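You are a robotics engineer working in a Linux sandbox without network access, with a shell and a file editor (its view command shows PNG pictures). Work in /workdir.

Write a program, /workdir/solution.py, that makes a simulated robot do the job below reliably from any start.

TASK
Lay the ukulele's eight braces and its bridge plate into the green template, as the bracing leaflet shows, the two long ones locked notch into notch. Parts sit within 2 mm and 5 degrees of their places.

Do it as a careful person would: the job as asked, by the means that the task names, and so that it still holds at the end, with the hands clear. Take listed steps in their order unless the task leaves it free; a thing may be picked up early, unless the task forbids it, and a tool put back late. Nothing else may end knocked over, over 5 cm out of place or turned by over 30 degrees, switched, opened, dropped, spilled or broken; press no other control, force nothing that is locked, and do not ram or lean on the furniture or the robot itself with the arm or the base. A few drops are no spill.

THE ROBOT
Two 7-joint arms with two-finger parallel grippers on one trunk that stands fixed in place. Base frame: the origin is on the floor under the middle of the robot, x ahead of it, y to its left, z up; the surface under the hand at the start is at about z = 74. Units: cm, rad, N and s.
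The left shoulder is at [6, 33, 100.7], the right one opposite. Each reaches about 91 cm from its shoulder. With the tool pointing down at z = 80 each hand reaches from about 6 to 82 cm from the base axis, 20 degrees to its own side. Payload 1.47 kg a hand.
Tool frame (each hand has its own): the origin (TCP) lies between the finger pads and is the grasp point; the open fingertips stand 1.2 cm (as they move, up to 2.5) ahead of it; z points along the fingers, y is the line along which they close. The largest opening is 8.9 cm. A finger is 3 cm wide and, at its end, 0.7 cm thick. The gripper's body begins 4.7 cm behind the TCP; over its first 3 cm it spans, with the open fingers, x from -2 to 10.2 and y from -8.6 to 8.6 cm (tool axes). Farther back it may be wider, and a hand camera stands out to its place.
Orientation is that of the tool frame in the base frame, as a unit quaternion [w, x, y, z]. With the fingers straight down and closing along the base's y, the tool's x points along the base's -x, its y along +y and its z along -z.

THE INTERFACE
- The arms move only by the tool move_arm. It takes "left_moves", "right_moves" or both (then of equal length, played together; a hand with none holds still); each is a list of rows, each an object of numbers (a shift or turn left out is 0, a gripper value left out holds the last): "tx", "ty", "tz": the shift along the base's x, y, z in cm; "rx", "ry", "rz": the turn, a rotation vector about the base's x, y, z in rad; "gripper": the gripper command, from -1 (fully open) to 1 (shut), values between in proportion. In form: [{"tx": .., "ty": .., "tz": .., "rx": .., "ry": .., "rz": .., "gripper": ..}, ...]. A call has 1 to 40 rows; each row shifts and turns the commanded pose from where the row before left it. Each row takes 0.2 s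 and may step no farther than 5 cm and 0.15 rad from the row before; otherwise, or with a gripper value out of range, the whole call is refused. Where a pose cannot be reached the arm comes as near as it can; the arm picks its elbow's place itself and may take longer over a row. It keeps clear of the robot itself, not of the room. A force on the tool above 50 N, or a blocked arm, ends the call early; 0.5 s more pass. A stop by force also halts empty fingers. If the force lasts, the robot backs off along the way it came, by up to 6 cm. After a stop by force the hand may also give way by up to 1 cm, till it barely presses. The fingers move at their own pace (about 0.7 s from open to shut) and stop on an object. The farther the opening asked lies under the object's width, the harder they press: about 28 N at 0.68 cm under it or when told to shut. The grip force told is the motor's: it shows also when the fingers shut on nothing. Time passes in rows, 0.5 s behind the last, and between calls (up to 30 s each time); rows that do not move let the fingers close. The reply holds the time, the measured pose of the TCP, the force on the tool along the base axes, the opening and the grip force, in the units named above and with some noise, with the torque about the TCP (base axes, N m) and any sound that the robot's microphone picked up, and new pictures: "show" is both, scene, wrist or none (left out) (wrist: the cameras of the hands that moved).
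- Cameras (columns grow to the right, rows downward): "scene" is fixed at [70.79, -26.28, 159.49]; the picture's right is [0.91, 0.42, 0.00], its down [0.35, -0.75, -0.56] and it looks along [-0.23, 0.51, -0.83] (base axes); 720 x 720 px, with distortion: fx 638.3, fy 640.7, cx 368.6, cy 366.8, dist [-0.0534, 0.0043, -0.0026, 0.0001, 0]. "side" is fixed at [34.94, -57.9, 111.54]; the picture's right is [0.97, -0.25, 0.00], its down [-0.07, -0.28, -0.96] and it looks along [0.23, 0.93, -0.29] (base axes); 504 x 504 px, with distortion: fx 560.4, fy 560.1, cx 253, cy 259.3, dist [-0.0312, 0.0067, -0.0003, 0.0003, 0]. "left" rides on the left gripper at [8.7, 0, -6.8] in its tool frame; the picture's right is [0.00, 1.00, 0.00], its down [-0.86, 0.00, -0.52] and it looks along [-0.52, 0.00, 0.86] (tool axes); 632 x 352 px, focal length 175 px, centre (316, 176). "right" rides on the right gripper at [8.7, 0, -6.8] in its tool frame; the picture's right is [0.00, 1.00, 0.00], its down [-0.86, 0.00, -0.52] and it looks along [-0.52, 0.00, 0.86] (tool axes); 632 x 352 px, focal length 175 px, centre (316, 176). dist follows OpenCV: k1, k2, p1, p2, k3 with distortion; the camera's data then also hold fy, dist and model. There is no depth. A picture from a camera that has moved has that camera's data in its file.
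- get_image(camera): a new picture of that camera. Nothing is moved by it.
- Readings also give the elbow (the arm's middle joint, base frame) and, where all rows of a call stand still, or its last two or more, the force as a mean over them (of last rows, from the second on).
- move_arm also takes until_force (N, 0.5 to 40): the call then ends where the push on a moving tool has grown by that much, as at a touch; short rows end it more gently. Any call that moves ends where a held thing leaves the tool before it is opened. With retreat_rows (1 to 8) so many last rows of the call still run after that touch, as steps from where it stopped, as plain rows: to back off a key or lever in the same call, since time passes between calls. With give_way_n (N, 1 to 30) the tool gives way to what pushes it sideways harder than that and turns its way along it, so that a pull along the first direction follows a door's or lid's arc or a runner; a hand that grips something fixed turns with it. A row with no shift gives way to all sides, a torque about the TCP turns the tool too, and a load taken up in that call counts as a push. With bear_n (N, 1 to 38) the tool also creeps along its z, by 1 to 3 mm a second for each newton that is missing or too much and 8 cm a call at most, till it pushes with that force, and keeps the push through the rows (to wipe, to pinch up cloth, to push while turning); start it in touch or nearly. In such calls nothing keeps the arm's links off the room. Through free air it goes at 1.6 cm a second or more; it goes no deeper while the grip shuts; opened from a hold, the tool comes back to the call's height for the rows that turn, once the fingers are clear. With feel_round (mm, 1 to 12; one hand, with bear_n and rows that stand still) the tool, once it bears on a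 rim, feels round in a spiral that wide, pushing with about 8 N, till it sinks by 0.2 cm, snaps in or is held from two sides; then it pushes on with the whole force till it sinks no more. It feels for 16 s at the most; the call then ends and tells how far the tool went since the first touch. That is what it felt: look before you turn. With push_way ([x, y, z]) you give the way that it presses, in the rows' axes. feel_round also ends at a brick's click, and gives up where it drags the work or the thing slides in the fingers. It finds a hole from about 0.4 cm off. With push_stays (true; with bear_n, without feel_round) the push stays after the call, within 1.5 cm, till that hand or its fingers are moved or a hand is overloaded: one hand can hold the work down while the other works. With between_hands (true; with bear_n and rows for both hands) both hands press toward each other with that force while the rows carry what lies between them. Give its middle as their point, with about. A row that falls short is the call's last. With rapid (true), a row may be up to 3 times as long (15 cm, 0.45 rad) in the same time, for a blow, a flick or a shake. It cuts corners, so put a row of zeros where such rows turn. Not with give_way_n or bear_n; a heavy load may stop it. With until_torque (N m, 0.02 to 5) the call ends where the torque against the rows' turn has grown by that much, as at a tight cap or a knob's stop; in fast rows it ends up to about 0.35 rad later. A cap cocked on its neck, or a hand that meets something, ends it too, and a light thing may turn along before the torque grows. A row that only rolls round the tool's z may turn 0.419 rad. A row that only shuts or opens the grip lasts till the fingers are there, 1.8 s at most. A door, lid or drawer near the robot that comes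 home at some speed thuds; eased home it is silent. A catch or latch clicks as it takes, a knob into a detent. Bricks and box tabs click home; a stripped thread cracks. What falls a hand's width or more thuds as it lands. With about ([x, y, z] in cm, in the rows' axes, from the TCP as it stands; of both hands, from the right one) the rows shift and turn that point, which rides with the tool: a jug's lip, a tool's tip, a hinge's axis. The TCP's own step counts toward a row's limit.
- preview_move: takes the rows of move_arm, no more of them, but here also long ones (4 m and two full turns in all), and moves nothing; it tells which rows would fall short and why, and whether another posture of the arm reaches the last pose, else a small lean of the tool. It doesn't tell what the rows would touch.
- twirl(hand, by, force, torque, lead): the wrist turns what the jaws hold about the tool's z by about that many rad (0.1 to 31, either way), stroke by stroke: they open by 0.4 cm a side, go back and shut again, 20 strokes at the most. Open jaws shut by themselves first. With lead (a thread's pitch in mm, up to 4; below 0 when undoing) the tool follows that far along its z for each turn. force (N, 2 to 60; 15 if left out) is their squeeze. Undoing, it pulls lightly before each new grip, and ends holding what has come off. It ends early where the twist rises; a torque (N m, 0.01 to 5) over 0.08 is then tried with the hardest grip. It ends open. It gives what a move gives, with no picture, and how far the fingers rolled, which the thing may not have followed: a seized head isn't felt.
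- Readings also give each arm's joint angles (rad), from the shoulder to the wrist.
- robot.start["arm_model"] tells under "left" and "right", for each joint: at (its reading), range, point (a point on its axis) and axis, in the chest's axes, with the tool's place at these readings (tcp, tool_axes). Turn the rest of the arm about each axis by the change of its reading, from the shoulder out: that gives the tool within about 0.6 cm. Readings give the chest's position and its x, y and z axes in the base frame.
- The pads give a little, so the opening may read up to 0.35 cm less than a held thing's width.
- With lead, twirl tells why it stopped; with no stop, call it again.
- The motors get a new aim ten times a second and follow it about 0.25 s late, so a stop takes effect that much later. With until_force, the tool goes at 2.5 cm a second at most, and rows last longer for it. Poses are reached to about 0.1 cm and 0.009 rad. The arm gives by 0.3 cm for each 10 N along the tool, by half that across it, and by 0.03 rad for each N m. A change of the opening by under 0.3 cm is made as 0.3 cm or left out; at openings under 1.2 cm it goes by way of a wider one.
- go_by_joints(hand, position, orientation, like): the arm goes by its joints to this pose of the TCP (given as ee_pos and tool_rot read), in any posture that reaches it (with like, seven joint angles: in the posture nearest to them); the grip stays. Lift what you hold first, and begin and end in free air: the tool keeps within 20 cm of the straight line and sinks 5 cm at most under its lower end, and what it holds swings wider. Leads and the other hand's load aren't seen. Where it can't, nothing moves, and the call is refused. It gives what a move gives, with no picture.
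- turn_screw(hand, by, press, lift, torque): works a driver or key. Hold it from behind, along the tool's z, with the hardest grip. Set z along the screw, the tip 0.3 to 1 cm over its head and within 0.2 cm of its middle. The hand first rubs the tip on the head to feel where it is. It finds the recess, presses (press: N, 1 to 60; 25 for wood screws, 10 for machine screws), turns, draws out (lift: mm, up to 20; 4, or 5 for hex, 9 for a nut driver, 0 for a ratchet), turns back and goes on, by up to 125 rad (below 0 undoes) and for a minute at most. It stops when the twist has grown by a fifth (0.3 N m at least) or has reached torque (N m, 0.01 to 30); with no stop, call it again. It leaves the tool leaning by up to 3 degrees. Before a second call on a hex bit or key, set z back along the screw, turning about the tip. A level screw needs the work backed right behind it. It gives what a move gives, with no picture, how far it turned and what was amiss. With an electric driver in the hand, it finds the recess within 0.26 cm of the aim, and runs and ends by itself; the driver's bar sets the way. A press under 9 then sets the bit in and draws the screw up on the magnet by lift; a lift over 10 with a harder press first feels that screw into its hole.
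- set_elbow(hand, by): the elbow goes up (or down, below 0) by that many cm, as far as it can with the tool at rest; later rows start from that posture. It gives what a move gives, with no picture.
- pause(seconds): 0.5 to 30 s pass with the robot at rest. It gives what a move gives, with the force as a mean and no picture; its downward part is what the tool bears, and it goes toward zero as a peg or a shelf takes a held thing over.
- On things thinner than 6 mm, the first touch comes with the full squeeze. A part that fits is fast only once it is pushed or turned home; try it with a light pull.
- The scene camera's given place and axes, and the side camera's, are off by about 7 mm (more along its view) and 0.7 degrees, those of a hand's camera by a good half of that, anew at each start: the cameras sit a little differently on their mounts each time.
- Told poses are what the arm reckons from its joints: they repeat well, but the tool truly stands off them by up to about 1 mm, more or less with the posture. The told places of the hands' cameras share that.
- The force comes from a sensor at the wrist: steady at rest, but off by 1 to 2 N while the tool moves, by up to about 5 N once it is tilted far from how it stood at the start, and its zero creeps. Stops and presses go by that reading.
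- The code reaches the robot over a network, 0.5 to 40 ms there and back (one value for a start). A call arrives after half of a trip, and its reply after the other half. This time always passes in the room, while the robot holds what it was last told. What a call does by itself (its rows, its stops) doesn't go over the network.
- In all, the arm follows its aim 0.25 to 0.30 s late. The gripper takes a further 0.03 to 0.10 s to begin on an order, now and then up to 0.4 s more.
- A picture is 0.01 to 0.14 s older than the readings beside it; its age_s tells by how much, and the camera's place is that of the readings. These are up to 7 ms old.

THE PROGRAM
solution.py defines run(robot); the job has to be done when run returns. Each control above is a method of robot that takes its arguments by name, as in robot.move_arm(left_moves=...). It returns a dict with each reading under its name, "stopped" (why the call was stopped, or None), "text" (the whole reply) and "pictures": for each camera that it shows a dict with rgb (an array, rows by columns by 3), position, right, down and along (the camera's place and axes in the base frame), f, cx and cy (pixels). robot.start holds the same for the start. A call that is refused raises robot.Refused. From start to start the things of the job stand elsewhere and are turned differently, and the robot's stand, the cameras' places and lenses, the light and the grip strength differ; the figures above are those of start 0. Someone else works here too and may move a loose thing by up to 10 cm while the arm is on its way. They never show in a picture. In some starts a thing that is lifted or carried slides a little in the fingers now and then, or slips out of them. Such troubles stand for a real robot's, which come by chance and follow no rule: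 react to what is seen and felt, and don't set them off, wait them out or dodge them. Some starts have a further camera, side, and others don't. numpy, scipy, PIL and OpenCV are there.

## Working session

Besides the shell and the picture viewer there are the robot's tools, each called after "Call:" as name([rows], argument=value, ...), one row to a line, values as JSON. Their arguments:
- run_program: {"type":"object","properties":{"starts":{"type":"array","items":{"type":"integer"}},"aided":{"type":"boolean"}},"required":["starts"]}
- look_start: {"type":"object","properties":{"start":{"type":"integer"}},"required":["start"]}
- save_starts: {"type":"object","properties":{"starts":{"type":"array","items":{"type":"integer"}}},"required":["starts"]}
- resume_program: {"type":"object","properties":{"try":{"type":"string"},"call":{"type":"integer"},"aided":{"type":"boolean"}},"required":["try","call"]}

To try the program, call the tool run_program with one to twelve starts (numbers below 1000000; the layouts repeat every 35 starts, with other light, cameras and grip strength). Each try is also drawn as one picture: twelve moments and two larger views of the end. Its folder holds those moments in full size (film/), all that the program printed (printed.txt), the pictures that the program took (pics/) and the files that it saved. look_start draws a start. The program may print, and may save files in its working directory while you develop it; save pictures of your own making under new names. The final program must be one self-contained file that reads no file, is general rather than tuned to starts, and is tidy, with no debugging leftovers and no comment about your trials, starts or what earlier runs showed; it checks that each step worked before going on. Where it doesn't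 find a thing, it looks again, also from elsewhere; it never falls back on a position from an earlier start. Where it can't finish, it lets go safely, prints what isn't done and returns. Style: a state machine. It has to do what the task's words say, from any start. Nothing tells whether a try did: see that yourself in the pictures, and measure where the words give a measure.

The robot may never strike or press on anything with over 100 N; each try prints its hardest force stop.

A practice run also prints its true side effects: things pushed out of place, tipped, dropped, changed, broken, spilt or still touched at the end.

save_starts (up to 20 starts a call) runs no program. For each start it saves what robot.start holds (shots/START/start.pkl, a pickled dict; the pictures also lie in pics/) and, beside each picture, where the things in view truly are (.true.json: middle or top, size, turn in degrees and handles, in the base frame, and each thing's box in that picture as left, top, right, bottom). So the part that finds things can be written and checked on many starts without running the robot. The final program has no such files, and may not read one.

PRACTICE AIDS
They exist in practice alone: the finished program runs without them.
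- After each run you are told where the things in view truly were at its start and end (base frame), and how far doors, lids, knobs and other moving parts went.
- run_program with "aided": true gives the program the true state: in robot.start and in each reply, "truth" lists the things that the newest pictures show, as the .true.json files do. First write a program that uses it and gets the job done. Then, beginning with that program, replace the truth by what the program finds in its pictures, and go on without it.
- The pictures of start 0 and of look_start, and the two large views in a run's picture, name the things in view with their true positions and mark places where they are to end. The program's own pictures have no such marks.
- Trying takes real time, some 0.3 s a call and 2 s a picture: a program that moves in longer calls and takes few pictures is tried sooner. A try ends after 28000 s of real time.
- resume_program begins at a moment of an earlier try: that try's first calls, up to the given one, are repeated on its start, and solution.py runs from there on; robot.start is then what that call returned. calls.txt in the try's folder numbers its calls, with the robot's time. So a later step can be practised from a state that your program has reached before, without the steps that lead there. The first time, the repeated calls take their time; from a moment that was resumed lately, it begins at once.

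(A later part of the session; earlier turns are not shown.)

View /workdir/runs/034_start100/film.png

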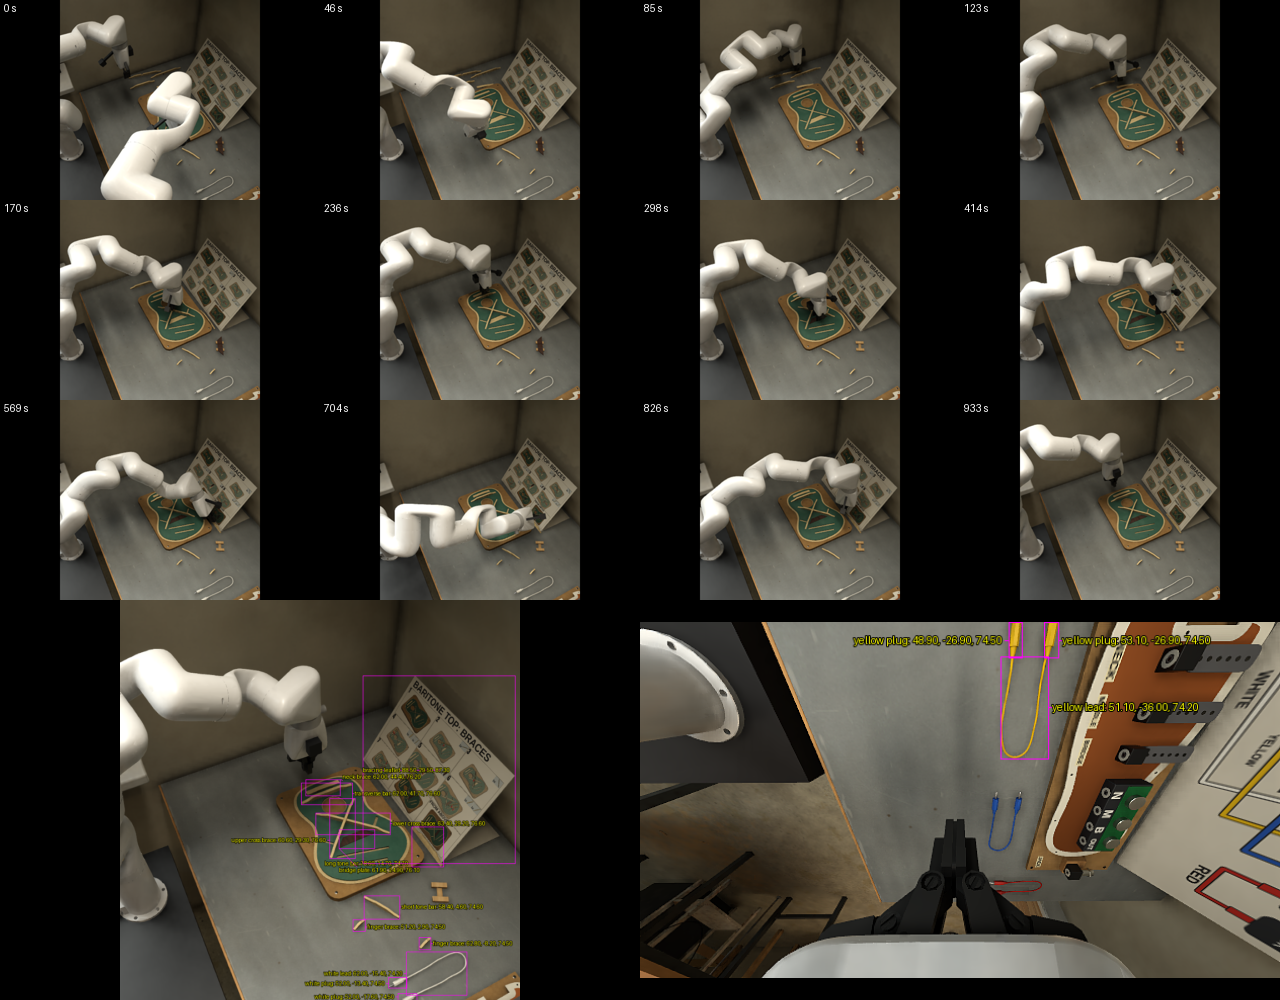

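```bash
cd /workdir; cat src/g_plan.py
```

```text
# ---------------------------------------------------------------- choosing grasps

LOOK_FROM = 4.5                # how far back along its fingers the hand looks before it grasps
RELEASE_GAP = 0.35
CARRY_OVER_TEMPLATE = 2.8
HANDS_APART = 3.8              # along a brace that goes from hand to hand
HUB = {"left": (-10.0, 0.0, 0.0), "right": (-12.0, -28.0, 0.0)}      # open air, in the template frame


def block(xs, ys, zs):
    return np.array(list(product(xs, ys, zs)), float)


def finger_points(opening):
    """The fingertips, in the tool frame."""
    tip, half = tip_ahead(opening), opening / 2
    return block(np.linspace(-1.5, 1.5, 7), (-half - 0.7, -half, half, half + 0.7), (tip, tip - 0.6))


@lru_cache(None)
def hand_points(opening):
    """The surface of the hand with its camera, in the tool frame."""
    tip, half = tip_ahead(opening), opening / 2
    across, widest = np.linspace(-1.5, 1.5, 5), 5.1 + 0.8 * half
    pieces = [finger_points(opening)]
    for y, z in ((half + 1.3, tip - 1.2), (half + 1.3, tip - 2.4), (half + 1.7, tip - 3.8),
                 ((half + 1.7 + widest) / 2, tip - 5.0), (widest, tip - 6.2), (widest, tip - 7.5)):
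        pieces.append(block(across, (-y, y), (z,)))
    pieces.append(block((-2.2, 2.2), (-5.3, 0, 5.3), (-4.7, -8.0)))
    pieces.append(block((-5.7,), (-2.5, 2.5), (-7.5, -13.0)))
    pieces.append(block((7.0, 10.6), (-2.3, 2.3), (-5.0, -9.0)))
    pieces += [flat(np.array([5.6 * unit(a) for a in rad(np.arange(0, 360, 30))]), z) for z in (-13.0, -19.0, -26.0)]
    return np.vstack(pieces)


@dataclass
class Grasp:
    hand: str
    p: np.ndarray
    yaw: float
    tilt: tuple
    opening: float
    by_ends: bool = False
    direct: bool = False       # whether the part can go from it straight into its slot, or into the other hand
    drag: np.ndarray = None    # for shut fingers on the part's top: how far they draw it along

    @property
    def frame(self):
        return Frame(self.p, attitude(self.yaw, self.tilt))

    @property
    def pose(self):
        return self.p, self.yaw, self.tilt

    def lookout(self, room, part):
        """A pose short of the grasp, with the camera as nearly over the part's end as there is room for."""
        ahead = self.frame.axes[:, 0] * [1, 1, 0]
        ahead /= np.linalg.norm(ahead)
        p = self.backed_off(LOOK_FROM)
        short = (self.frame.axes @ CAMERA_ON_TOOL + p) @ ahead + 0.5 - (part.points() @ ahead).max()
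        for share in (1.0, 0.6, 0.3):
            there = replace(self, p=p - share * max(short, 0.0) * ahead)
            if in_reach(self.hand, *there.pose) and there.clearance(room, []) > min(1.0, self.clearance(room, [])):
                return there
        return replace(self, p=p)

    def backed_off(self, by):
        return self.p - by * self.frame.axes[:, 2]

    def reachable(self):
        return all(in_reach(self.hand, self.backed_off(by), self.yaw, self.tilt) for by in (0.0, LOOK_FROM))

    def clearance(self, room, things):
        for other in room.shunned:
            near = np.linalg.norm(other.p - self.p) < 1.6 and abs(wrap(other.yaw - self.yaw)) < 0.8
            if near and other.hand == self.hand:
                return -9.0
        return room.clearance(self.frame.out(hand_points(round(self.opening, 1))), things)

    def carried(self, source, target):
        """The same hold on a part that has gone from one level frame to another."""
        return replace(self, p=target.out(source.into(self.p)), yaw=self.yaw + target.yaw - source.yaw)


def plumb_grasp(part, hand, flip, along, gap, aside=0.0, higher=0.0):
    """Straight down across the part, with a gap on either side."""
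    opening = part.kind.width + 2 * gap
    p = part.frame.out(np.array([along, aside, part.kind.grip_height + higher])) + tip_ahead(opening) * UP
    return Grasp(hand, p, part.frame.yaw + flip * np.pi, (0.0, 0.0), opening)


def leaning_grasp(part, hand, yaw, tilt, along, gap, lowest, bite):
    """The fingers round the part at a lean, their lowest corner that high over its underside.

    None where either side of the part comes less than the bite between them."""
    axes, points, opening = attitude(yaw, tilt), part.points(), part.kind.width + 2 * gap
    floor = part.frame.out(np.array([along, 0.0, 0.0]))[2]
    shares = np.linspace(0, 1, 6)[:, None, None]
    points = (points + shares * (part.frame.out(edges_of(part.kind)[0] * [1, 1, 0]) - points)).reshape(-1, 3)
    corner = np.array([-np.clip(4 * axes[2, 0], -1.2, 1.2), 0.0, tip_ahead(opening)])
    p = part.frame.out(np.array([along, 0.0, 0.3])) - axes @ corner
    for _ in range(3):
        p[2] = floor + lowest - (finger_points(opening) @ axes[2]).min()
        q = (points - p) @ axes
        q = q[(np.abs(q[:, 0]) < 1.6) & (q[:, 2] < tip_ahead(opening) + 0.1)]
        if len(q) < 4:
            return None
        opening = max(np.ptp(q[:, 1]), part.kind.width) + 2 * gap
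        p = p + axes[:, 1] * (q[:, 1].max() + q[:, 1].min()) / 2
    p[2] = floor + lowest - (finger_points(opening) @ axes[2]).min()
    q = (points - p) @ axes
    deep = q[(np.abs(q[:, 0]) < 1.4) & (q[:, 2] < tip_ahead(opening) - min(bite, part.kind.height / 2))]
    sides = part.frame.into(deep @ axes.T + p)[:, 1]
    if len(deep) < 4 or np.ptp(sides) < 0.9 * part.kind.width:
        return None
    return Grasp(hand, p, yaw, tilt, float(opening))


def places_along(kind):
    """Where along a part it may be held, the best first."""
    limit = 0.3 if kind is PLATE or kind.standing is FINGER else kind.length / 2 - kind.scallop + 0.3 + (kind is NECK)
    places = [s for s in np.arange(-7.0, 7.1, 0.5) if abs(s) <= limit]
    return sorted((s for s in places if not (kind.notch and abs(s - NOTCH_AT) < 1.0)), key=abs)


def seat_of(room, slot):
    return room.template.then(Frame.level((slot.u, slot.v), -SLOT_DEPTH, slot.angle))


def seating(room, part, grasp, slot, laid):
    """The level frame in which the left hand, holding the part so, can lay it into the slot."""
    seat, best = seat_of(room, slot), None
    for frame in [seat] + [seat.half_turned()] * (not part.kind.handed):
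        there = grasp.carried(part.frame, frame)
        points = there.frame.out(hand_points(round(part.kind.width + 2 * RELEASE_GAP, 1)))
        twist = abs(wrap(there.yaw - heading("left", there.p) - WRIST_MIDDLE))
        if there.reachable() and all(other.distance(points).min() > 0.3 for other in laid):
            best = min(best or (np.inf, None), (twist, frame), key=lambda entry: entry[0])


def direct_grasp(room, part, slot, things, laid):
    """A plumb grasp by the left hand that also suits the slot; for a toppled brace, one that suits the other hand."""
    if part.kind.toppled:
        along = 1.35 if part.kind.toppled is FINGER else HANDS_APART / 2
        grasps = [plumb_grasp(part, hand, flip, side * along, 0.6) for hand, flip in (("right", 1), ("left", 0))
                  for side in (1, -1)]
        return next((replace(grasp, direct=True) for grasp in grasps
                     if grasp.reachable() and grasp.clearance(room, things) > 0.35), None)
    spare = max(0.0, part.kind.height - part.kind.grip_height - 0.55)
    options = []
    for (gap, need, cost), along, flip in product(((0.6, 0.35, 0), (0.4, 0.25, 3), (0.27, 0.14, 6)),
                                                  places_along(part.kind), (0, 1)):
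        for aside, higher in ((0, 0), (0, spare), (0.1, spare), (-0.1, spare)):
            options.append((cost + abs(along) + 3 * higher + 10 * abs(aside), gap, need, along, flip, aside, higher))
    for _, gap, need, along, flip, aside, higher in sorted(options):
        grasp = plumb_grasp(part, "left", flip, along, gap, aside, higher)
        if grasp.reachable() and grasp.clearance(room, things) > need and seating(room, part, grasp, slot, laid):
            return replace(grasp, direct=True)
    return None


def end_grasp(room, part, things):
    """A short brace taken by its two ends, for which the fingers need room on one side of it only."""
    if part.kind.standing is not FINGER:
        return None
    options = []
    reaches = np.arange(0.3, 2.8, 0.3)
    for pitch, turned, reach, gap in product(range(-48, 49, 8), range(-18, 19, 6), reaches, (0.6, 0.35)):
        skew = FINGER.length / 2 * np.sin(rad(abs(turned)))
        if 0.25 + skew < reach < 2.8 - skew and (reach + skew) * np.tan(rad(abs(pitch))) < 0.29:
            cost = abs(pitch) + abs(turned) + 10 * abs(reach - 1.5) - 40 * gap
            options.append((cost, rad(pitch), rad(turned), reach, gap))
    for (_, pitch, turned, reach, gap), hand, flip in product(sorted(options), ("right", "left"), (1, -1)):
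        yaw, opening = part.frame.yaw + flip * np.pi / 2 + turned, FINGER.length + 2 * gap
        axes, side = attitude(yaw, (0.0, pitch)), -1.0 if pitch > 0 else 1.0
        corner = part.frame.origin + side * reach * attitude(yaw)[:, 0]          # the fingertips' lowest
        p = corner - axes @ [side * 1.5, 0.0, tip_ahead(opening)]
        grasp = Grasp(hand, p, yaw, (0.0, pitch), opening, by_ends=True)
        if grasp.reachable() and grasp.clearance(room, things) > 0.25:
            return grasp
    return None


def any_grasp(room, part, things, tight=False):
    """The least leaning grasp, by either hand, that will do to move the part somewhere better."""
    gap, need, bite, limit = (0.28, 0.12, 0.3, 99) if tight else (0.5, 0.3, 0.45, 30)
    leans = [(np.abs(lean) @ [1.0, 0.4, 0.7], *lean)
             for lean in product(range(-30, 31, 5), range(-48, 49, 8), range(-30, 31, 10))]
    lows = (0.0,) if part.kind is PLATE else (0.15, 0.3, 0.45)
    for _, roll, pitch, turned in sorted(lean for lean in leans if lean[0] <= limit):
        for hand, flip in product(("right", "left"), (0, 1)):
            yaw, tilt = part.frame.yaw + flip * np.pi + rad(turned), (rad(roll), rad(pitch))
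            axes = attitude(yaw, tilt)
            for along in (along for along in places_along(part.kind) if along % 1 == 0):
                rough = Grasp(hand, part.frame.out(np.array([along, 0.0, 0.8])) - 2.5 * axes[:, 2], yaw, tilt, 1.2)
                if not in_reach(hand, rough.p, yaw, tilt, 1.5) or rough.clearance(room, []) < need - 0.9:
                    continue
                for lowest in lows:
                    grasp = leaning_grasp(part, hand, yaw, tilt, along, gap, lowest, bite)
                    if grasp and grasp.reachable() and grasp.clearance(room, things) > need:
                        return grasp
    return None


def stray_grasp(room, part, things):
    """The plumb grasp with the most room for the fingers, of a part that lies on the board or on other things."""
    room, kind, options = replace(room, sunk=1.2), part.kind, []
    limit = max(kind.length / 2 - 1.5, 1.5)
    gaps = (1.2, 0.7, 0.4) if kind is PLATE else (0.7, 0.4)
    for gap, along, depth, hand, flip in product(gaps, np.linspace(-limit, limit, 9), (0.9, 0.5), SHOULDER, (0, 1)):
        higher = max(kind.top(max(abs(along) - 1.0, 0.0)) - depth, 0.0) - kind.grip_height
        grasp = plumb_grasp(part, hand, flip, along, gap, higher=higher)
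        if grasp.reachable() and grasp.clearance(room, []) > 0.1:
            twist = abs(wrap(grasp.yaw - heading(hand, grasp.p) - WRIST_MIDDLE))
            cost = 0.4 * abs(along) / limit - 0.5 * depth - gap + 0.02 * twist + 0.1 * (hand == "right")
            clearance = grasp.clearance(room, things)
            options.append((cost - 2 * min(clearance, 0.4) + 2 * (clearance < 0), grasp))
    return min(options, key=lambda option: option[0], default=(0.0, None))[1]


def touches(room, part, things):
    """Ways to press the shut fingers on the part's top, the steadiest first, and how far off its middle they bear."""
    kind, options = part.kind, []
    leans = {(roll * size, pitch * size) for roll, pitch in product((-1, 0, 1), repeat=2) for size in (10, 20, 30, 40)}
    end = max(kind.length / 2 - kind.scallop - 0.5 * (kind is not NECK), 0.0) // 0.5 * 0.5
    top = part.points()[edges_of(kind)[0][:, 2] > kind.height - 0.15]
    asides = np.arange(-0.3, 0.31, 0.3) if kind.width < 1 else np.arange(-0.9, 0.91, 0.3)
    for (roll, pitch), turned, along, aside in product(sorted(leans), range(0, 360, 30), {0.0, -end, end}, asides):
        yaw, tilt = part.frame.yaw + rad(turned), (rad(roll), rad(pitch))
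        axes = attitude(yaw, tilt)
        face = part.frame.out(np.array([along, aside, kind.height]))
        tips = finger_points(0.0) @ axes.T + face - tip_ahead(0.0) * axes[:, 2]
        lowest = part.frame.into(tips[tips[:, 2] < tips[:, 2].min() + 0.01].mean(0))
        q = (top - face) @ axes
        under = q[(np.abs(q[:, 0]) < 1.5) & (np.abs(q[:, 1]) < 0.7)]
        on_edge = abs(lowest[1]) < kind.width / 2 and kind.top(lowest[0]) == kind.height
        if not len(under) and not on_edge:
            continue
        rise = kind.height - lowest[2] if on_edge else under[:, 2].min() / axes[2, 2]
        bears = lowest
        if not on_edge:
            bears = part.frame.into(face + axes @ under[under[:, 2] < under[:, 2].min() + 0.02].mean(0))
        if lowest[2] + rise < 0.3:
            continue
        p = face + rise * UP - tip_ahead(0.0) * axes[:, 2]
        slope = np.degrees(np.arcsin(abs(axes[:, 2] @ part.frame.axes[:, 1])))
        risk = max(0.45 - kind.width / 2 + abs(lowest[1]), 0.0) * (slope > 5) if on_edge else 0.05 * max(slope - 20, 0)
        hands = [touch for touch in (Grasp(hand, p, yaw, tilt, 0.0) for hand in ("left", "right")) if touch.reachable()]
        clearance = hands[0].clearance(room, things) if hands else 0.0
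        cost = abs(roll) + abs(pitch) + 0.3 * abs(wrap(turned, 180)) + 20 * abs(aside) + 8 * abs(along) + 150 * risk
        options += [(cost - 80 * min(clearance, 0.6), touch, bears[1]) for touch in hands if clearance > 0.15]
    return [option[1:] for option in sorted(options, key=lambda option: option[0])]


def elbow_room(room, part, things):
    """How clear of all else the best of a few grasps of the part is, less something for a lean or a long reach."""
    best = -np.inf
    places = [along for along in places_along(part.kind) if along % 2 == 0]
    for (roll, pitch), flip, along in product(((0, 0), (15, 0), (-15, 0), (0, 30), (0, -30)), (0, 1), places):
        most = 0.9 - 0.02 * abs(roll) - 0.01 * abs(pitch)
        if most <= best:
            break
        yaw, tilt = part.frame.yaw + flip * np.pi, (rad(roll), rad(pitch))
        p = part.frame.out(np.array([along, 0.0, 0.5 + 0.025 * abs(pitch)])) - 2.5 * attitude(yaw, tilt)[:, 2]
        clearance = min(Grasp("left", p, yaw, tilt, part.kind.width + 1.0).clearance(room, things), most)
        if clearance > best:
            best = max(best, clearance - 1.0 * (not any(in_reach(hand, p, yaw, tilt) for hand in SHOULDER)))
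    return best


def rolls_over(kind, aside, angle):
    """Whether a part topples that is pressed so far off its middle and drawn at that angle to its length."""
    return abs(aside + 0.55 * kind.height * np.sin(angle)) > kind.width / 2 + 0.01


def any_drag(room, part, things):
    """A touch on the part's top that draws it along the table to where there is more room to grasp it."""
    points = part.points()
    gap = min(room.clearance(points, things), 0.4) - 0.05
    now, shifts = elbow_room(room, part, things), []
    for angle in rad(np.arange(0, 360, 10)):
        if rolls_over(part.kind, 0.0, angle):
            continue
        for distance in range(1, 15):
            shift = flat(distance * unit(part.frame.yaw + angle))
            if room.clearance(points + shift, things) < gap:
                break
            if distance > 4 and distance % 2:
                continue
            gain = elbow_room(room, Part(part.kind, Frame(part.frame.origin + shift, part.frame.axes)), things) - now
            if gain > 0.2:
                shifts.append((0.04 * distance - gain - (now + gain > 0.35), angle, tuple(shift)))
    options = touches(room, part, things)[:150] if shifts else []
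    for (_, angle, shift), (touch, aside) in product(sorted(shifts)[:40], options):
        way = (replace(touch, p=touch.p + share * np.array(shift)) for share in (1.0, 0.75, 0.5, 0.25))
        if not rolls_over(part.kind, aside, angle) and all(
                step.reachable() and step.clearance(room, things) > 0.15 for step in way):
            return replace(touch, drag=np.array(shift))
    return None


def meeting(room, lying, hand, along):
    """Where a toppled brace is held out to the other hand: its frame, and that hand's grasp and hold on it."""
    right, kind = hand == "right", lying.toppled
    lean, height, foot = np.pi / 4, 3.5, (-kind.height / 2, kind.width / 2)
    if lying.inverted:
        lean, height, foot = np.pi / 2, 12.0, (0.0, kind.height)
    x, _, z = room.template.origin
    offered = Frame(np.array([x - 19.0, 0.0, z + height]), about_z(0.0 if right else np.pi) @ turn([lean, 0.0, 0.0]))
    standing = offered.nudged([0.0, *foot, -2 * lean, 0.0, 0.0])
    place = np.array([along - np.sign(along) * HANDS_APART, 0.0, 0.15 + tip_ahead(kind.width)])
    tool = Frame(place, attitude(np.pi * right))
    grasp = Grasp("left" if right else "right", *pose_of(standing.then(tool)), kind.width + 1.2)
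    return offered, grasp, Part(kind, tool.inverse())


def clear_route(room, arm, goal):
    """Poses by which the hand and its load get to the goal pose, clear of the room on the way."""
    points = hand_points(round(arm.opening, 1))
    if arm.held:
        points = np.vstack([points, arm.held.points()[::5]])
    start = arm.pose
    goal = (goal[0], wound(arm.hand, goal[0], goal[1]), np.array(goal[2], float))
    lowest = min((points @ attitude(*pose[1:])[2]).min() for pose in (start, goal))
    least_height = room.template.origin[2] + CARRY_OVER_TEMPLATE + (not arm.held) - lowest
    height = max(goal[0][2], least_height)
    lift = height if in_reach(arm.hand, at(start[0], height), *start[1:]) else least_height
    start = (at(start[0], max(start[0][2], lift)), *start[1:])
    end = (at(goal[0], height), *goal[1:])
    hub = at(room.template.out(np.array(HUB[arm.hand])), height)
    routes = [[end], [(start[0], *end[1:]), end], [(end[0], *start[1:]), end],
              [(hub, *start[1:]), (hub, *end[1:]), end]]

    def clearance(route):
        least = np.inf
        for a, b in zip([start] + route, route):
            for t in np.linspace(0, 1, 2 + int(np.linalg.norm(b[0] - a[0]) / 2 + abs(b[1] - a[1]) / 0.1)):
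                p, yaw, tilt = between(a, b, t)
                least = min(least, room.clearance(p + points @ attitude(yaw, tilt).T, []),
                            9 if in_reach(arm.hand, p, yaw, tilt, 0.7) else -0.2)
        return least

    enough = min(1.5, clearance([start]), room.clearance(end[0] + points @ attitude(*end[1:]).T, [])) - 0.1
    return [start] + max(routes, key=lambda route: min(clearance(route), enough)) + [goal]


def parking_place(room, arm, slot, things, laid):
    """Where on the open table the hand can put its part down, best for a direct grasp."""
    kind, now = arm.held.kind, arm.frame.then(arm.held.frame)
    spots = [room.template.out(np.array([u, v, -TEMPLATE_OVER_TABLE]))
             for u in np.arange(-29.0, -3.0, 3.0) for v in np.arange(-35.0, 22.0, 3.0)]
    options = [(np.linalg.norm(spot - now.origin) + 6 * abs(angle), tuple(spot), angle)
               for spot in spots for angle in rad(np.arange(-180, 180, 30))
               if np.linalg.norm((spot - now.origin)[:2]) > 2.0]
    free = None
    for _, spot, angle in sorted(options):
        there = Part(kind, Frame.level(spot, room.table, now.yaw + angle))
        grasp = Grasp(arm.hand, *pose_of(there.frame.then(arm.held.frame.inverse())), arm.opening + 1.5)
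        if grasp.reachable() and room.clearance(there.points(), things) > 2.5 and grasp.clearance(room, things) > 1.5:
            free = free or there
            handy = in_reach("left", there.middle + 3 * UP, np.pi, slack=-3.0)
            if handy and direct_grasp(room, there, slot, things, laid):
                return there
    return free
```

```bash
cd /workdir; cat src/h_job.py
```

```text
# ---------------------------------------------------------------- the job

TABLE_GUESS = 74.0
DRAG_PRESS = 10.0
KINDS = (LOWER, NECK, TRANSVERSE, PLATE, LONG_TONE, SHORT_TONE, FINGER)     # UPPER has LOWER's outline

# Poses of the hands, and places of the camera that looks for the template, in the base frame.
RIGHT_PARKED = (np.array([42.0, -42.0, 95.0]), rad(-90), (0.0, 0.0))
LEFT_READY = (np.array([52.0, 30.0, 97.0]), rad(-180), (0.0, 0.0))
FIRST_LOOKS = ((70.0, 28.0, 102.0), (68.0, 40.0, 99.0), (68.0, 15.0, 99.0), (58.0, 28.0, 105.0))

# Places of the camera, from the template's middle: x, y, z, and the hand's yaw and pitch in degrees.
OVER_TEMPLATE = ((-6, 5, 19, -45, 0), (6, 5, 19, -135, 0), (3, 0, 21, -180, 25),
                 (6, -6, 19, -225, 0), (-6, -6, 19, -310, 0))
LEFT_SURVEY = ((2, -17, 24, -225, 20), (-18, -10, 22, -90, 15), (-18, 16, 22, -90, 15), (0, 26, 22, -90, 20))
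RIGHT_OVER_TEMPLATE = ((-8, -14, 22, -90, 20), (-6, -16, 20, -135, 25))
RIGHT_SURVEY = ((14, -30, 21, -160, 20), (-10, -28, 22, -90, 20))
INSPECTION = ((-3, -9, 15, -135, 10), (3, 0, 15, -135, 10), (0, 9, 15, -90, 10))


def bearing(force):
    return {"bear_n": force, "push_way": [0, 0, -1]}


def by_outline(kind):
    """The kind as which a part is first seen."""
    return LOWER if kind.standing.notch else kind.standing


def pinched(part, tool):
    """The part in the tool frame, once the fingers have centred it and squared it between them."""
    frame = tool.relative(part.frame)
    index = int(np.argmax(np.abs(frame.axes[1, :2])))            # 0 where it is held by its ends
    across = frame.axes[:, index] * np.sign(frame.axes[1, index])
    axes = turn(np.cross(across, [0, 1, 0]) / np.sinc(np.arccos(min(across[1], 1)) / np.pi)) @ frame.axes
    middle = frame.into(np.zeros(3)) * [index, 0, 0] + UP * part.kind.height / 2
    return Part(part.kind, Frame(frame.out(middle) * [1, 0, 1] - axes @ middle, axes))


class GiveUp(Exception):
    """The job cannot be finished."""


class Job:
    """A state machine: each state is a method that returns the next one."""

    def __init__(self, robot):
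        self.robot = robot
        self.left, self.right = Arm(robot, "left"), Arm(robot, "right")
        self.arm = self.left           # the one at work; the other is parked
        self.template = self.room = self.rest = None
        self.loose = []                # parts outside their slots, as last seen
        self.laid = {}                 # slot: part
        self.doubtful = []             # slots whose parts are to be felt again
        self.searched = []             # places that were looked at in vain
        self.blocked = []              # places on the table that proved to be taken
        self.slot = self.part = self.grasp = None
        self.attempts = Counter()

    # ---- keeping track

    @property
    def seat(self):
        return seat_of(self.room, self.slot)

    def count(self, what, limit):
        """How often this has been tried before; gives up beyond the limit."""
        self.attempts[self.slot, what] += 1
        if self.attempts[self.slot, what] > limit:
            raise GiveUp(f"could not {what}")
        return self.attempts[self.slot, what] - 1

    def over_slot(self, frame):
        off = self.seat.relative(frame)
        return np.linalg.norm(off.origin[:2]) < 1.5 and abs(wrap(off.yaw, np.pi)) < 0.3

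    def others(self):
        """All things but the part in work."""
        things = [part for part in self.loose if part is not self.part] + list(self.laid.values())
        return things + [self.rest] * (self.rest is not None)

    def missing(self, kind):
        known = sum(by_outline(part.kind) is by_outline(kind) for part in self.loose + list(self.laid.values()))
        return known < sum(by_outline(slot.kind) is by_outline(kind) for slot in SLOTS)

    def is_new(self, part):
        return not any(overlap(part, old) for old in self.loose)

    def note(self, parts):
        """Takes newly seen parts into the list, in place of what was believed to lie there."""
        for part in parts:
            for old in [old for old in self.loose if overlap(old, part)]:
                if old.notch_known and part.kind.notch:
                    part.kind, part.notch_known = old.kind, True
                    if part.frame.axes[:, 0] @ old.frame.axes[:, 0] < 0:
                        part.frame = part.frame.half_turned()
                self.loose.remove(old)
            self.loose.append(part)
            if part.kind is PLATE and part.frame.origin[2] > self.room.table + 0.4:
                self.rest = Part(REST, Frame.level(part.frame.origin, self.room.table, part.frame.yaw))

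    def doubt_near(self, part):
        """Laid parts near this one may have been disturbed."""
        self.doubtful = [slot for slot in reversed(SLOTS) if slot in self.laid and (
            slot in self.doubtful or part.distance(self.laid[slot].points()).min() < 2.0)]

    def shun(self, grasp):
        self.room.shunned += (grasp,)

    # ---- moving and looking

    def parking_pose(self, arm):
        x, y, _ = self.template.origin
        return (np.array([x - 6, y + 10, 92.0]), rad(-90), (0.0, 0.0)) if arm is self.left else RIGHT_PARKED

    def use(self, hand):
        arm = self.left if hand == "left" else self.right
        if arm is not self.arm:
            self.reach(self.parking_pose(self.arm))
            self.arm = arm
        return arm

    def travel(self, pose, **options):
        """Goes to a pose through free air, keeping the elbow upright. False if the hand did not get there."""
        arm, (p, yaw, tilt) = self.arm, pose
        if self.room and p[1] > self.room.wall - 18 and abs(wound(arm.hand, p, yaw) - arm.yaw) > 0.6:
            x, _, z = self.template.origin                       # a long turn swings the elbow out: not by the wall
            stop = np.array([min(p[0], x - 4), self.room.wall - 24, z + 12])
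            if in_reach(arm.hand, stop, yaw, tilt):
                self.travel((stop, yaw, tilt))
        route = clear_route(self.room, arm, pose) if self.room else [arm.pose, pose]
        if arm.askew() and np.linalg.norm(arm.tilt) < 1.0 and (self.room is None or self.room.clearance(
                Frame(route[0][0], arm.R).out(hand_points(round(arm.opening, 1))), []) > 1.5):
            arm.move(route.pop(0))
            arm.set_posture(*arm.pose)
        arrived = arm.move(*route, **options) and arm.off_aim() < 0.6
        if arm.off_aim() > 0.2:
            arm.resync()
        return arrived

    def reach(self, pose, **options):
        """Travels to a pose; failing that, once more from open air and in a fresh posture."""
        if self.travel(pose, **options):
            return True
        print("NOT ARRIVED", self.arm.p, pose, self.arm.reply["text"][:200])  # dev
        hub = self.template.out(np.array(HUB[self.arm.hand]) + 13 * UP)
        self.arm.back_off(2.0)
        if self.travel((hub, self.arm.yaw, (0.0, 0.0))):
            self.arm.set_posture(hub, self.arm.yaw)
        return self.travel(pose, **options)

    def view(self):
        if self.arm.hand not in self.arm.reply["pictures"]:
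            self.arm.send([{}], show="wrist")
        return View(self.arm)

    def look(self, camera, yaw, pitch):
        """A view from that place of the camera."""
        tilt = (0.0, pitch)
        self.travel((camera - attitude(yaw, tilt) @ CAMERA_ON_TOOL, yaw, tilt), rest=1, show="wrist")
        return self.view()

    def survey(self, places, again=0):
        """Views from places round the template, each time from a little elsewhere and with the hand turned."""
        origin = self.template.origin + again * np.array([-1.5, -1.0, 2.0])
        return [self.look(origin + place, rad(yaw - 30 * again * np.sign(yaw + 180)), rad(pitch))
                for *place, yaw, pitch in places]

    def look_at(self, part, height, aside):
        """A view of a part from above it or beside it, by whichever hand gets there best."""
        target, options = part.middle, []
        camera = at(target[:2] + aside * unit(part.frame.yaw + np.pi / 2), target[2] + height)
        for hand, yaw, pitch in product(("left", "right"), rad(np.arange(-180, 180, 15)), rad([0, 15, 30, 45])):
            arm, axes = self.left if hand == "left" else self.right, attitude(yaw, (0.0, pitch))
            p = camera - axes @ CAMERA_ON_TOOL
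            x, y, z = (target - camera) @ axes @ turn([0.0, -0.545, 0.0])
            if in_reach(hand, p, yaw, (0.0, pitch)) and 0.1 * z < x < 0.7 * z and abs(y) < 1.3 * z:
                points = p + hand_points(0.0) @ axes.T
                if min(self.room.clearance(points, self.loose), points[:, 2].min() - self.room.table) > 1.0:
                    cost = 0.3 * abs(wound(hand, p, yaw) - arm.yaw) + abs(x / z - 0.4) + abs(y / z) + pitch
                    cost += 0.06 * part.kind.length * abs(np.cos(yaw - part.frame.yaw))  # the picture is wide
                    options.append((cost + 5 * (arm is not self.arm), hand, yaw, pitch))
        if not options:
            return None
        _, hand, yaw, pitch = min(options)
        if self.use(hand).opening > 0.2:
            self.arm.set_opening(0.0)
        return self.look(camera, yaw, pitch)

    def balance_white(self, views):
        x, y, _ = self.template.origin
        colours, seen = Plan(x - 32, x - 16, y - 35, y + 25, TABLE_GUESS, 0.5).paint(views)
        if seen.any():
            grey = np.median(colours[seen], 0) / self.arm.white_balance
            self.arm.white_balance = grey.mean() / grey

    # ---- states: measuring the place of work

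    def get_ready(self):
        for arm, pose in ((self.right, RIGHT_PARKED), (self.left, LEFT_READY)):
            arm.set_posture(*pose)
            arm.set_opening(0.0)
        return self.locate_template

    def locate_template(self):
        camera = FIRST_LOOKS[self.count("find the template", len(FIRST_LOOKS))]
        self.template = find_template(self.look(np.array(camera), rad(-180), 0.0), TABLE_GUESS + TEMPLATE_OVER_TABLE)
        return self.measure_template if self.template else self.locate_template

    def measure_template(self):
        """Feels the template's height, and fits its place and the left camera's mounting to five views."""
        arm, views = self.arm, self.survey(OVER_TEMPLATE, self.count("measure the template", 3))
        self.balance_white(views)
        spot = self.template.out(np.array([-5.5, 0.5, tip_ahead(0.0)]))
        arm.move((spot + 6 * UP, rad(-270), (0.0, 0.0)), (spot + 1.5 * UP,))
        felt = arm.feel(-3.0 * UP, force=3)
        self.template.origin[2] = arm.p[2] - tip_ahead(0.0)
        arm.shift(12 * UP)
        template = calibrate(views, self.template, [1, 1, 1e-3, 1e-5, 1e-5, 0.05]) if felt else None
        if template is None:
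            return self.measure_template
        self.template = template
        return partial(self.measure_room, views)

    def measure_room(self, views):
        around = self.survey(LEFT_SURVEY, self.count("see the wall and the leaflet", 3))
        table = self.template.origin[2] - TEMPLATE_OVER_TABLE
        wall = find_wall(around[-1], self.template, table)
        leaflet = find_leaflet(views[1:4] + around[:1], self.template, table)
        if wall is None or leaflet is None:
            return partial(self.measure_room, self.survey(OVER_TEMPLATE, 1))
        self.room = Room(self.template, wall, leaflet)
        self.note(find_parts(views + around, self.room, KINDS))
        return self.measure_right_camera

    def measure_right_camera(self):
        self.use("right")
        for again in range(3):
            views = self.survey(RIGHT_OVER_TEMPLATE, again)
            self.balance_white(views)
            if calibrate(views, self.template, [1e-3, 1e-3, 1e-3, 1e-5, 1e-5, 1e-4]):
                break
        parts = find_parts(views + self.survey(RIGHT_SURVEY), self.room, KINDS)
        self.note([part for part in parts if part.middle[1] < self.template.origin[1] - 20 or self.is_new(part)])
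        return self.take_stock

    def take_stock(self):
        """Looks over the table once more for parts that the hands may have hidden."""
        for hand, places in (("right", RIGHT_SURVEY), ("left", LEFT_SURVEY)):
            if any(self.missing(kind) for kind in KINDS):
                self.use(hand)
                self.note(list(filter(self.is_new, find_parts(self.survey(places, 1), self.room, KINDS))))
        return self.next_slot

    # ---- states: finding the part

    def next_slot(self):
        self.part, self.searched, self.room.shunned = None, [], ()
        if self.doubtful:
            self.slot = self.doubtful.pop(0)
            return self.press
        self.slot = next((slot for slot in SLOTS if slot not in self.laid), None)
        return self.find_part if self.slot else self.inspect

    def find_part(self):
        kind = self.slot.kind
        fits = [part for part in self.loose if part.kind is kind
                or (by_outline(part.kind) is by_outline(kind) and not part.notch_known)]
        if not fits:
            return self.search
        self.part = min(fits, key=lambda part: (not part.stray, not part.notch_known,
                                                np.linalg.norm(part.middle - SHOULDER["left"])))
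        if self.part.glimpsed:
            return self.examine
        unsure = self.part.kind.notch and not self.part.notch_known and not self.part.stray
        return self.find_notch if unsure else self.choose_grasp

    def newcomers(self, views, kind):
        """The parts of that kind that the views show and that are not known yet. The other parts are noted."""
        parts = [part for part in find_parts(views, self.room, KINDS + postures(kind)[1:])
                 if part.kind is PLATE or not (self.rest and overlap(part, self.rest))]
        new = [part for part in parts if by_outline(part.kind) is kind
               and not any(by_outline(old.kind) is kind and overlap(old, part) for old in self.loose)]
        settled = [old for old in self.loose if not (old.glimpsed or old.stray or old.kind.toppled)]
        besides = [part for part in parts if part not in new and not part.kind.toppled]
        for part in besides:
            part.glimpsed = not any(by_outline(old.kind) is part.kind and overlap(old, part) for old in settled)
        self.note(besides)
        return new

    def leads(self, kind, again):
        """Looks over the whole table for a part of that kind, and then for anything that might be one."""
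        views, hints = [], []
        for hand, places in (("left", OVER_TEMPLATE[1::3] + LEFT_SURVEY), ("right", RIGHT_SURVEY)):
            self.use(hand).set_opening(0.0)
            seen = self.survey(places, again)
            yield from self.newcomers(seen, kind)
            views += seen
        for view in views:
            rest = unexplained(view, self.room, kind, self.others())
            hints += likely_places([rest], kind, view.camera.origin, 20.0, [self.room.table + 2.0])
< truncated lines 303-407 >
...= self.arm, self.grasp
        arm.move((grasp.backed_off(LOOK_FROM), grasp.yaw, grasp.tilt), (grasp.backed_off(2.4),))
        if arm.move((grasp.backed_off(above),), step=0.5, until_force=6) and above:
            arm.feel(grasp.p - below * UP - arm.aim)
        off = arm.p - grasp.p
        print("down", off.round(2), end=" ")  # dev
        return off[2] if np.linalg.norm(off[:2]) < 0.4 else np.inf

    def missed(self):
        self.shun(self.grasp)
        self.arm.move((self.grasp.backed_off(LOOK_FROM),), step=2.5)
        return self.examine

    def drag(self):
        """Draws the part toward the open with the fingertips on its top, as long as they stay on it."""
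        arm, shift = self.arm, self.grasp.drag
        if abs(self.descend(0.8, 0.6)) > 0.35:
            return self.missed
        start, stretches = arm.p, int(np.ceil(np.linalg.norm(shift) / 2.0))
        for _ in range(3):
            if arm.force[2] < DRAG_PRESS - 1.5:
                arm.shift(-0.045 * (DRAG_PRESS - arm.force[2]) * UP, step=0.1, rest=2)
        print("N%.1f" % arm.force[2], end=" ")  # dev
        for _ in range(stretches):
            moved = arm.shift(shift / stretches, step=0.25, rest=2, until_force=DRAG_PRESS)
            print("n%.1f" % arm.force[2], end=" ")  # dev
            sideways = abs((arm.p - start) @ self.part.frame.axes[:, 1])
            if not moved or arm.force[2] < 0.4 * DRAG_PRESS or sideways > 3 * self.part.kind.width:
                break
        print("DRAG", shift.round(1), (arm.p - start).round(1), arm.force)  # dev
        self.part.frame = Frame(self.part.frame.origin + (arm.p - start) * [1, 1, 0], self.part.frame.axes)
        over = at(arm.p, arm.p[2] + 1.0)
        arm.move((over,), (over - 3.5 * arm.R[:, 2],), step=1.0)
        return self.choose_grasp

    def take(self):
        arm, part = self.arm, self.part
        if part.stray:
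            high = self.descend(1.0, 0.6 if part.kind is PLATE else 0.2) - 0.2
        elif part.kind is PLATE or self.grasp.by_ends:           # too thin, unless the fingertips are right down
            high = self.descend(0.6, 0.3)
        else:
            high = self.descend(0.0, 0.0)
        if high > 0.3:
            return self.missed
        arm.set_opening(0.0)
        width = part.kind.length if self.grasp.by_ends else part.kind.width
        if arm.opening < 0.2 and part.kind is PLATE and self.over_slot(part.frame):      # it lies flush
            return self.release
        if arm.opening < 0.2 or (abs(arm.opening - width + 0.1) > 0.3 and not part.stray):
            print("WRONG WIDTH", arm.opening)  # dev
            arm.set_opening(self.grasp.opening)
            return self.missed
        arm.held = pinched(part, arm.frame)
        arm.shift(2.0 * UP, step=1.0)
        if not self.grasp.direct:
            return self.set_aside
        return self.hand_over if part.kind.toppled else self.align

    def dropped(self):
        """The part has left the fingers."""
        arm = self.arm
        fell = arm.frame.then(arm.held.frame)
        self.part.kind, self.part.notch_known, arm.held = arm.held.kind, False, None
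        on_board = outside_board(self.template, fell.origin) < 0
        self.part.frame = Frame.level(fell.origin, self.template.origin[2] if on_board else self.room.table, fell.yaw)
        arm.set_opening(self.grasp.opening)
        arm.back_off(LOOK_FROM)
        return self.examine

    def set_aside(self, before=0.0):
        """Puts the part down on the open table, to be taken afresh."""
        self.count("put the " + self.slot.kind.name + " down", 12)
        arm, part, things = self.arm, self.part, self.others() + self.blocked
        there = parking_place(self.room, arm, self.slot, things, self.laid.values())
        if there is None:
            raise GiveUp("no room to put the " + part.kind.name + " down")
        p, yaw, tilt = pose_of(there.frame.then(arm.held.frame.inverse()))
        p[2] = max(p[2], self.room.table - (finger_points(arm.opening) @ attitude(yaw, tilt)[2]).min())
        if not self.reach((p + 2.0 * UP, yaw, tilt)):
            self.blocked.append(there)
            return self.set_aside
        if arm.move((p + 0.9 * UP,), step=0.5, until_force=5):
            arm.feel(-1.8 * UP, force=3)
        print("aside", (arm.p - p).round(2), end=" ")  # dev
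        high = arm.p[2] - p[2]
        if high > 0.35 + 0.5 * part.stray:       # something lies there, or the part has slid down in the fingers
            self.blocked.append(there)
            arm.shift(2.0 * UP)
            if abs(high - before) > 0.2:
                return partial(self.set_aside, high)
            arm.feel(-2.5 * UP, force=3)
        unsure = part.stray or part.kind is not there.kind
        part.kind, part.frame = there.kind, there.frame
        arm.let_go(0.6)
        arm.back_off(LOOK_FROM)
        if unsure:
            return self.examine
        return self.next_slot if self.doubtful else self.find_part

    def hand_over(self):
        """Stands a toppled brace up: each hand leans by half the turn, and it goes from one to the other."""
        giver = self.arm
        along = giver.held.frame.into(np.zeros(3))[0]
        offered, grasp, held = meeting(self.room, giver.held.kind, giver.hand, along)
        if not self.reach(pose_of(offered.then(giver.held.frame.inverse()))):
            return self.set_aside
        taker = self.arm = self.left if grasp.hand == "left" else self.right
        self.grasp = grasp = replace(grasp, p=grasp.p + giver.frame.then(giver.held.frame).origin - offered.origin)
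        arrived = self.reach((grasp.backed_off(8.0), grasp.yaw, grasp.tilt), opening=grasp.opening)
        met = arrived and abs(self.descend(0.0, 0.0)) < 0.25
        if met:
            taker.set_opening(0.0)
            met = abs(taker.opening - held.kind.width + 0.1) < 0.3
        print("MET", met, taker.opening, taker.force, taker.reply["text"][:150])  # dev
        if met:
            giver.let_go(0.5)
            taker.held, self.part.notch_known = held, False
        else:
            taker.set_opening(grasp.opening)
        self.arm, busy = (giver, taker) if met else (taker, giver)
        self.arm.back_off(9.0)
        self.use(busy.hand)
        return self.set_aside

    # ---- states: laying it

    def align(self):
        """Carries the part over its slot."""
        arm, seat = self.arm, self.seat
        self.count("lay the " + self.slot.kind.name, 8)
        way = seating(self.room, self.part, self.grasp, self.slot, self.laid.values())
        if way is None:
            return self.set_aside
        if way.axes[:, 0] @ seat.axes[:, 0] < 0:
            arm.held = arm.held.half_turned()
        over = seat.nudged([0, 0, CARRY_OVER_TEMPLATE + SLOT_DEPTH, 0, 0, 0])
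        if not self.reach(pose_of(over.then(arm.held.frame.inverse())), rest=1):
            return self.set_aside
        return {PLATE: self.lay_plate, UPPER: self.lock}.get(self.slot.kind, self.insert)

    def in_slot(self):
        """Where the held part is, from its seat."""
        return self.seat.into(self.arm.frame.then(self.arm.held.frame).origin)

    def touch_down(self, x, y, roll, pitch):
        """Lowers the held part, off its seat by x and y and at that lean, till it touches."""
        arm = self.arm
        height = 0.9 + pitch * self.slot.kind.length / 2
        start = self.seat.nudged([x, y, height + 0.3, -roll, pitch, 0])
        arm.move(pose_of(start.then(arm.held.frame.inverse())), step=1.5)
        lag = self.in_slot() - self.seat.into(start.origin)
        arm.shift(-self.seat.axes @ lag * [1, 1, 0] - 0.3 * UP)
        arm.feel(-(height + 0.3) * UP)
        self.report("A")  # dev

    def rock(self, pitch, shift, **options):
        """Brings the part to that pitch with no roll, turning it about its leading end."""
        arm = self.arm
        nose = arm.held.frame.nudged([self.slot.kind.length / 2, 0, 0, 0, 0, 0])
        now = Frame(arm.aim, attitude(arm.yaw, arm.tilt)).then(nose)
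        lean = turn_of(now.axes.T @ self.seat.axes @ turn([0.0, pitch, 0.0]))
        frames = [Frame(now.origin + t * self.seat.axes @ shift, now.axes @ turn(t * lean)) for t in (1 / 3, 2 / 3, 1)]
        arm.move(*[pose_of(frame.then(nose.inverse())) for frame in frames], step=0.1, rest=2, **options)
        self.report("R")  # dev

    def settle(self, pitch, height, force):
        """Swings the part's tail to and fro, first toward the slot's middle, till it lies no higher than that."""
        arm, half = self.arm, self.slot.kind.length / 2
        way = -np.copysign(0.18, self.in_slot()[1])
        for aside in (way, way, -3 * way, -way):
            if self.in_slot()[2] > height:
                arm.held.frame = arm.held.frame.nudged([0, -aside, 0, 0, 0, aside / half])
                print("W%+.2f" % aside, end=" ")  # dev
                self.rock(pitch, [0.0, 0.0, 0.0], **bearing(force))
        return self.in_slot()[2] <= height

    def insert(self):
        """Sets one lower corner into the slot, slides to the slot's side and end, and lays the part down."""
        arm, kind, side, (x, y, _) = self.arm, self.slot.kind, self.slot.side, self.seat.axes.T
        roll, pitch = min(0.2, 0.15 / kind.width), np.clip(0.45 / kind.length, 0.035, 0.1)
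        self.touch_down(-0.6, -0.2 * side, roll * side, pitch)
        if not arm.slide(1.0 * side * y, 0.25, force=6, **bearing(3)):
            return self.withdraw
        self.report("B")  # dev
        self.rock(pitch, [0.0, -0.04 * side, 0.0], **bearing(4))
        if not arm.slide((1.3 if kind is FINGER else 1.5) * x, 0.65, force=6, **bearing(3)):
            return self.withdraw
        self.report("D")  # dev
        self.rock(0.0, [-0.04, 0.0, 0.0], **bearing(7))
        return self.release if self.settle(0.0, 0.2, 5) else self.withdraw

    def lock(self):
        """Finds the slot's end with the brace's tip, high over the lower one, and swings it down into the notch."""
        arm, (x, y, _) = self.arm, self.seat.axes.T
        self.touch_down(-0.6, -0.2, 0.2, 0.165)
        arm.shift(-0.15 * UP)
        if not arm.slide(1.1 * y, 0.3):
            return self.withdraw
        self.report("B")  # dev
        self.rock(0.165, [0.0, -0.04, -0.12])
        if not arm.slide(1.5 * x, 0.65, force=3):
            return self.withdraw
        self.report("D")  # dev
        self.rock(0.08, [0.04, 0.0, 0.0])
        self.rock(0.035, [0.0, 0.0, 0.0], **bearing(3))
        if not self.settle(0.035, 0.48, 3):      # notch into notch
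            return self.withdraw
        self.rock(0.0, [0.0, 0.0, 0.0], **bearing(3))
        self.rock(0.0, [-0.04, 0.0, 0.0], **bearing(7))
        return self.release if self.settle(0.0, 0.2, 5) else self.withdraw

    def lay_plate(self):
        """Lets the plate tip into its slot from behind, and pushes it home with one finger."""
        arm, short = self.arm, 0.55
        self.touch_down(0.0, -short, 0.0, 0.0)
        tips, arm.held = arm.p[2] - tip_ahead(arm.opening) - self.template.origin[2], None
        skimming = at(arm.aim, arm.p[2] + 0.1 - np.clip(tips, 0.0, 0.1))
        arm.move((skimming,), opening=PLATE.width + 2 * RELEASE_GAP, rest=3)
        arm.feel((RELEASE_GAP + short + 0.3) * self.seat.axes[:, 1], force=4, step=0.1)
        return self.release

    def withdraw(self):
        """The part has not gone in: lifts it out to take it afresh."""
        self.arm.resync()
        self.arm.shift(2.5 * UP, step=0.3)
        self.doubt_near(Part(self.slot.kind, self.seat))
        return self.set_aside

    def release(self):
        if self.arm.held:
            self.arm.let_go(RELEASE_GAP)
        self.arm.shift(LOOK_FROM * UP, step=2.0)
        self.loose.remove(self.part)
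        return self.press

    def press(self, suspect=False):
        """Feels whether the part's top is at its height. If not, or if it is suspect, it is to be laid afresh."""
        arm, kind, seat = self.use("left"), self.slot.kind, self.seat
        along = {LOWER: 1.5, UPPER: NOTCH_AT}.get(kind, 0.0)
        spot = seat.out(np.array([along, -0.3 * (kind is PLATE), kind.height + tip_ahead(0.0)]))
        touch = min((Grasp("left", spot, seat.yaw + flip, (0.0, 0.0), 0.0) for flip in (0.0, np.pi)),
                    key=lambda one: abs(wound("left", spot, one.yaw) - arm.yaw) + 9 * (not one.reachable()))
        self.reach((spot + 2.2 * UP, touch.yaw, touch.tilt), opening=0.0, rest=2)
        if arm.move((spot + 0.7 * UP,), step=0.5, until_force=5):
            arm.feel(-1.3 * UP, force=3)
        high = arm.p[2] - spot[2]
        print("PRESS %.2f" % high)  # dev
        arm.shift(LOOK_FROM * UP)
        if abs(high) < 0.15 and not suspect:
            self.laid[self.slot] = Part(kind, seat)
            return self.next_slot
        if kind is LOWER and SLOTS[1] in self.laid:          # the upper one has to come out first
            self.doubtful.append(self.slot)
            self.slot, high = SLOTS[1], 0.0
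        self.laid.pop(self.slot, None)
        self.part = Part(self.slot.kind, self.seat.nudged([0, 0, max(high, 0.0), 0, 0, 0]), stray=True)
        self.loose.append(self.part)
        self.doubt_near(self.part)
        return self.choose_grasp if -0.15 < high < 0.6 else self.examine

    def inspect(self, suspects=()):
        """Looks whether each part lies in its slot. One that twice seems not to is laid afresh."""
        self.use("left")
        views = self.survey(INSPECTION, self.count("confirm that all parts lie in their slots", 8) % 2)
        wrong = [slot for slot in reversed(SLOTS) if not lies_so(views, self.laid[slot], self.laid.values())]
        self.slot = next((slot for slot in wrong if slot in suspects), None)
        if self.slot:
            self.count("seat the " + self.slot.kind.name, 2)
            return partial(self.press, suspect=True)
        return partial(self.inspect, wrong) if wrong else None

    def report(self, tag):  # dev
        print(tag, *["%.2f" % v for v in self.in_slot()], "F%.0f,%.0f,%.0f" % tuple(self.seat.axes.T @ self.arm.force), end=" | ")  # dev

    def finish(self):
        """Puts down what is still held, and takes the hands out of the way."""
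        arm = self.arm
        if arm.held:
            width, arm.held = arm.held.kind.width, None
            arm.feel((self.room.table - arm.p[2]) * UP, force=4, step=0.3)
            arm.set_opening(width + 1.0)
            arm.back_off(LOOK_FROM)
        if self.room:
            self.reach(self.parking_pose(arm))


def run(robot):
    job = Job(robot)
    state = job.get_ready
    while state:
        try:
            state = state()
        except Slipped:
            state = job.dropped
        except (GiveUp, robot.Refused, ValueError, cv2.error) as reason:
            print(f"Not done: {reason}. Not laid:", ", ".join(slot.kind.name for slot in SLOTS if slot not in job.laid))
            state = None
    job.finish()
```

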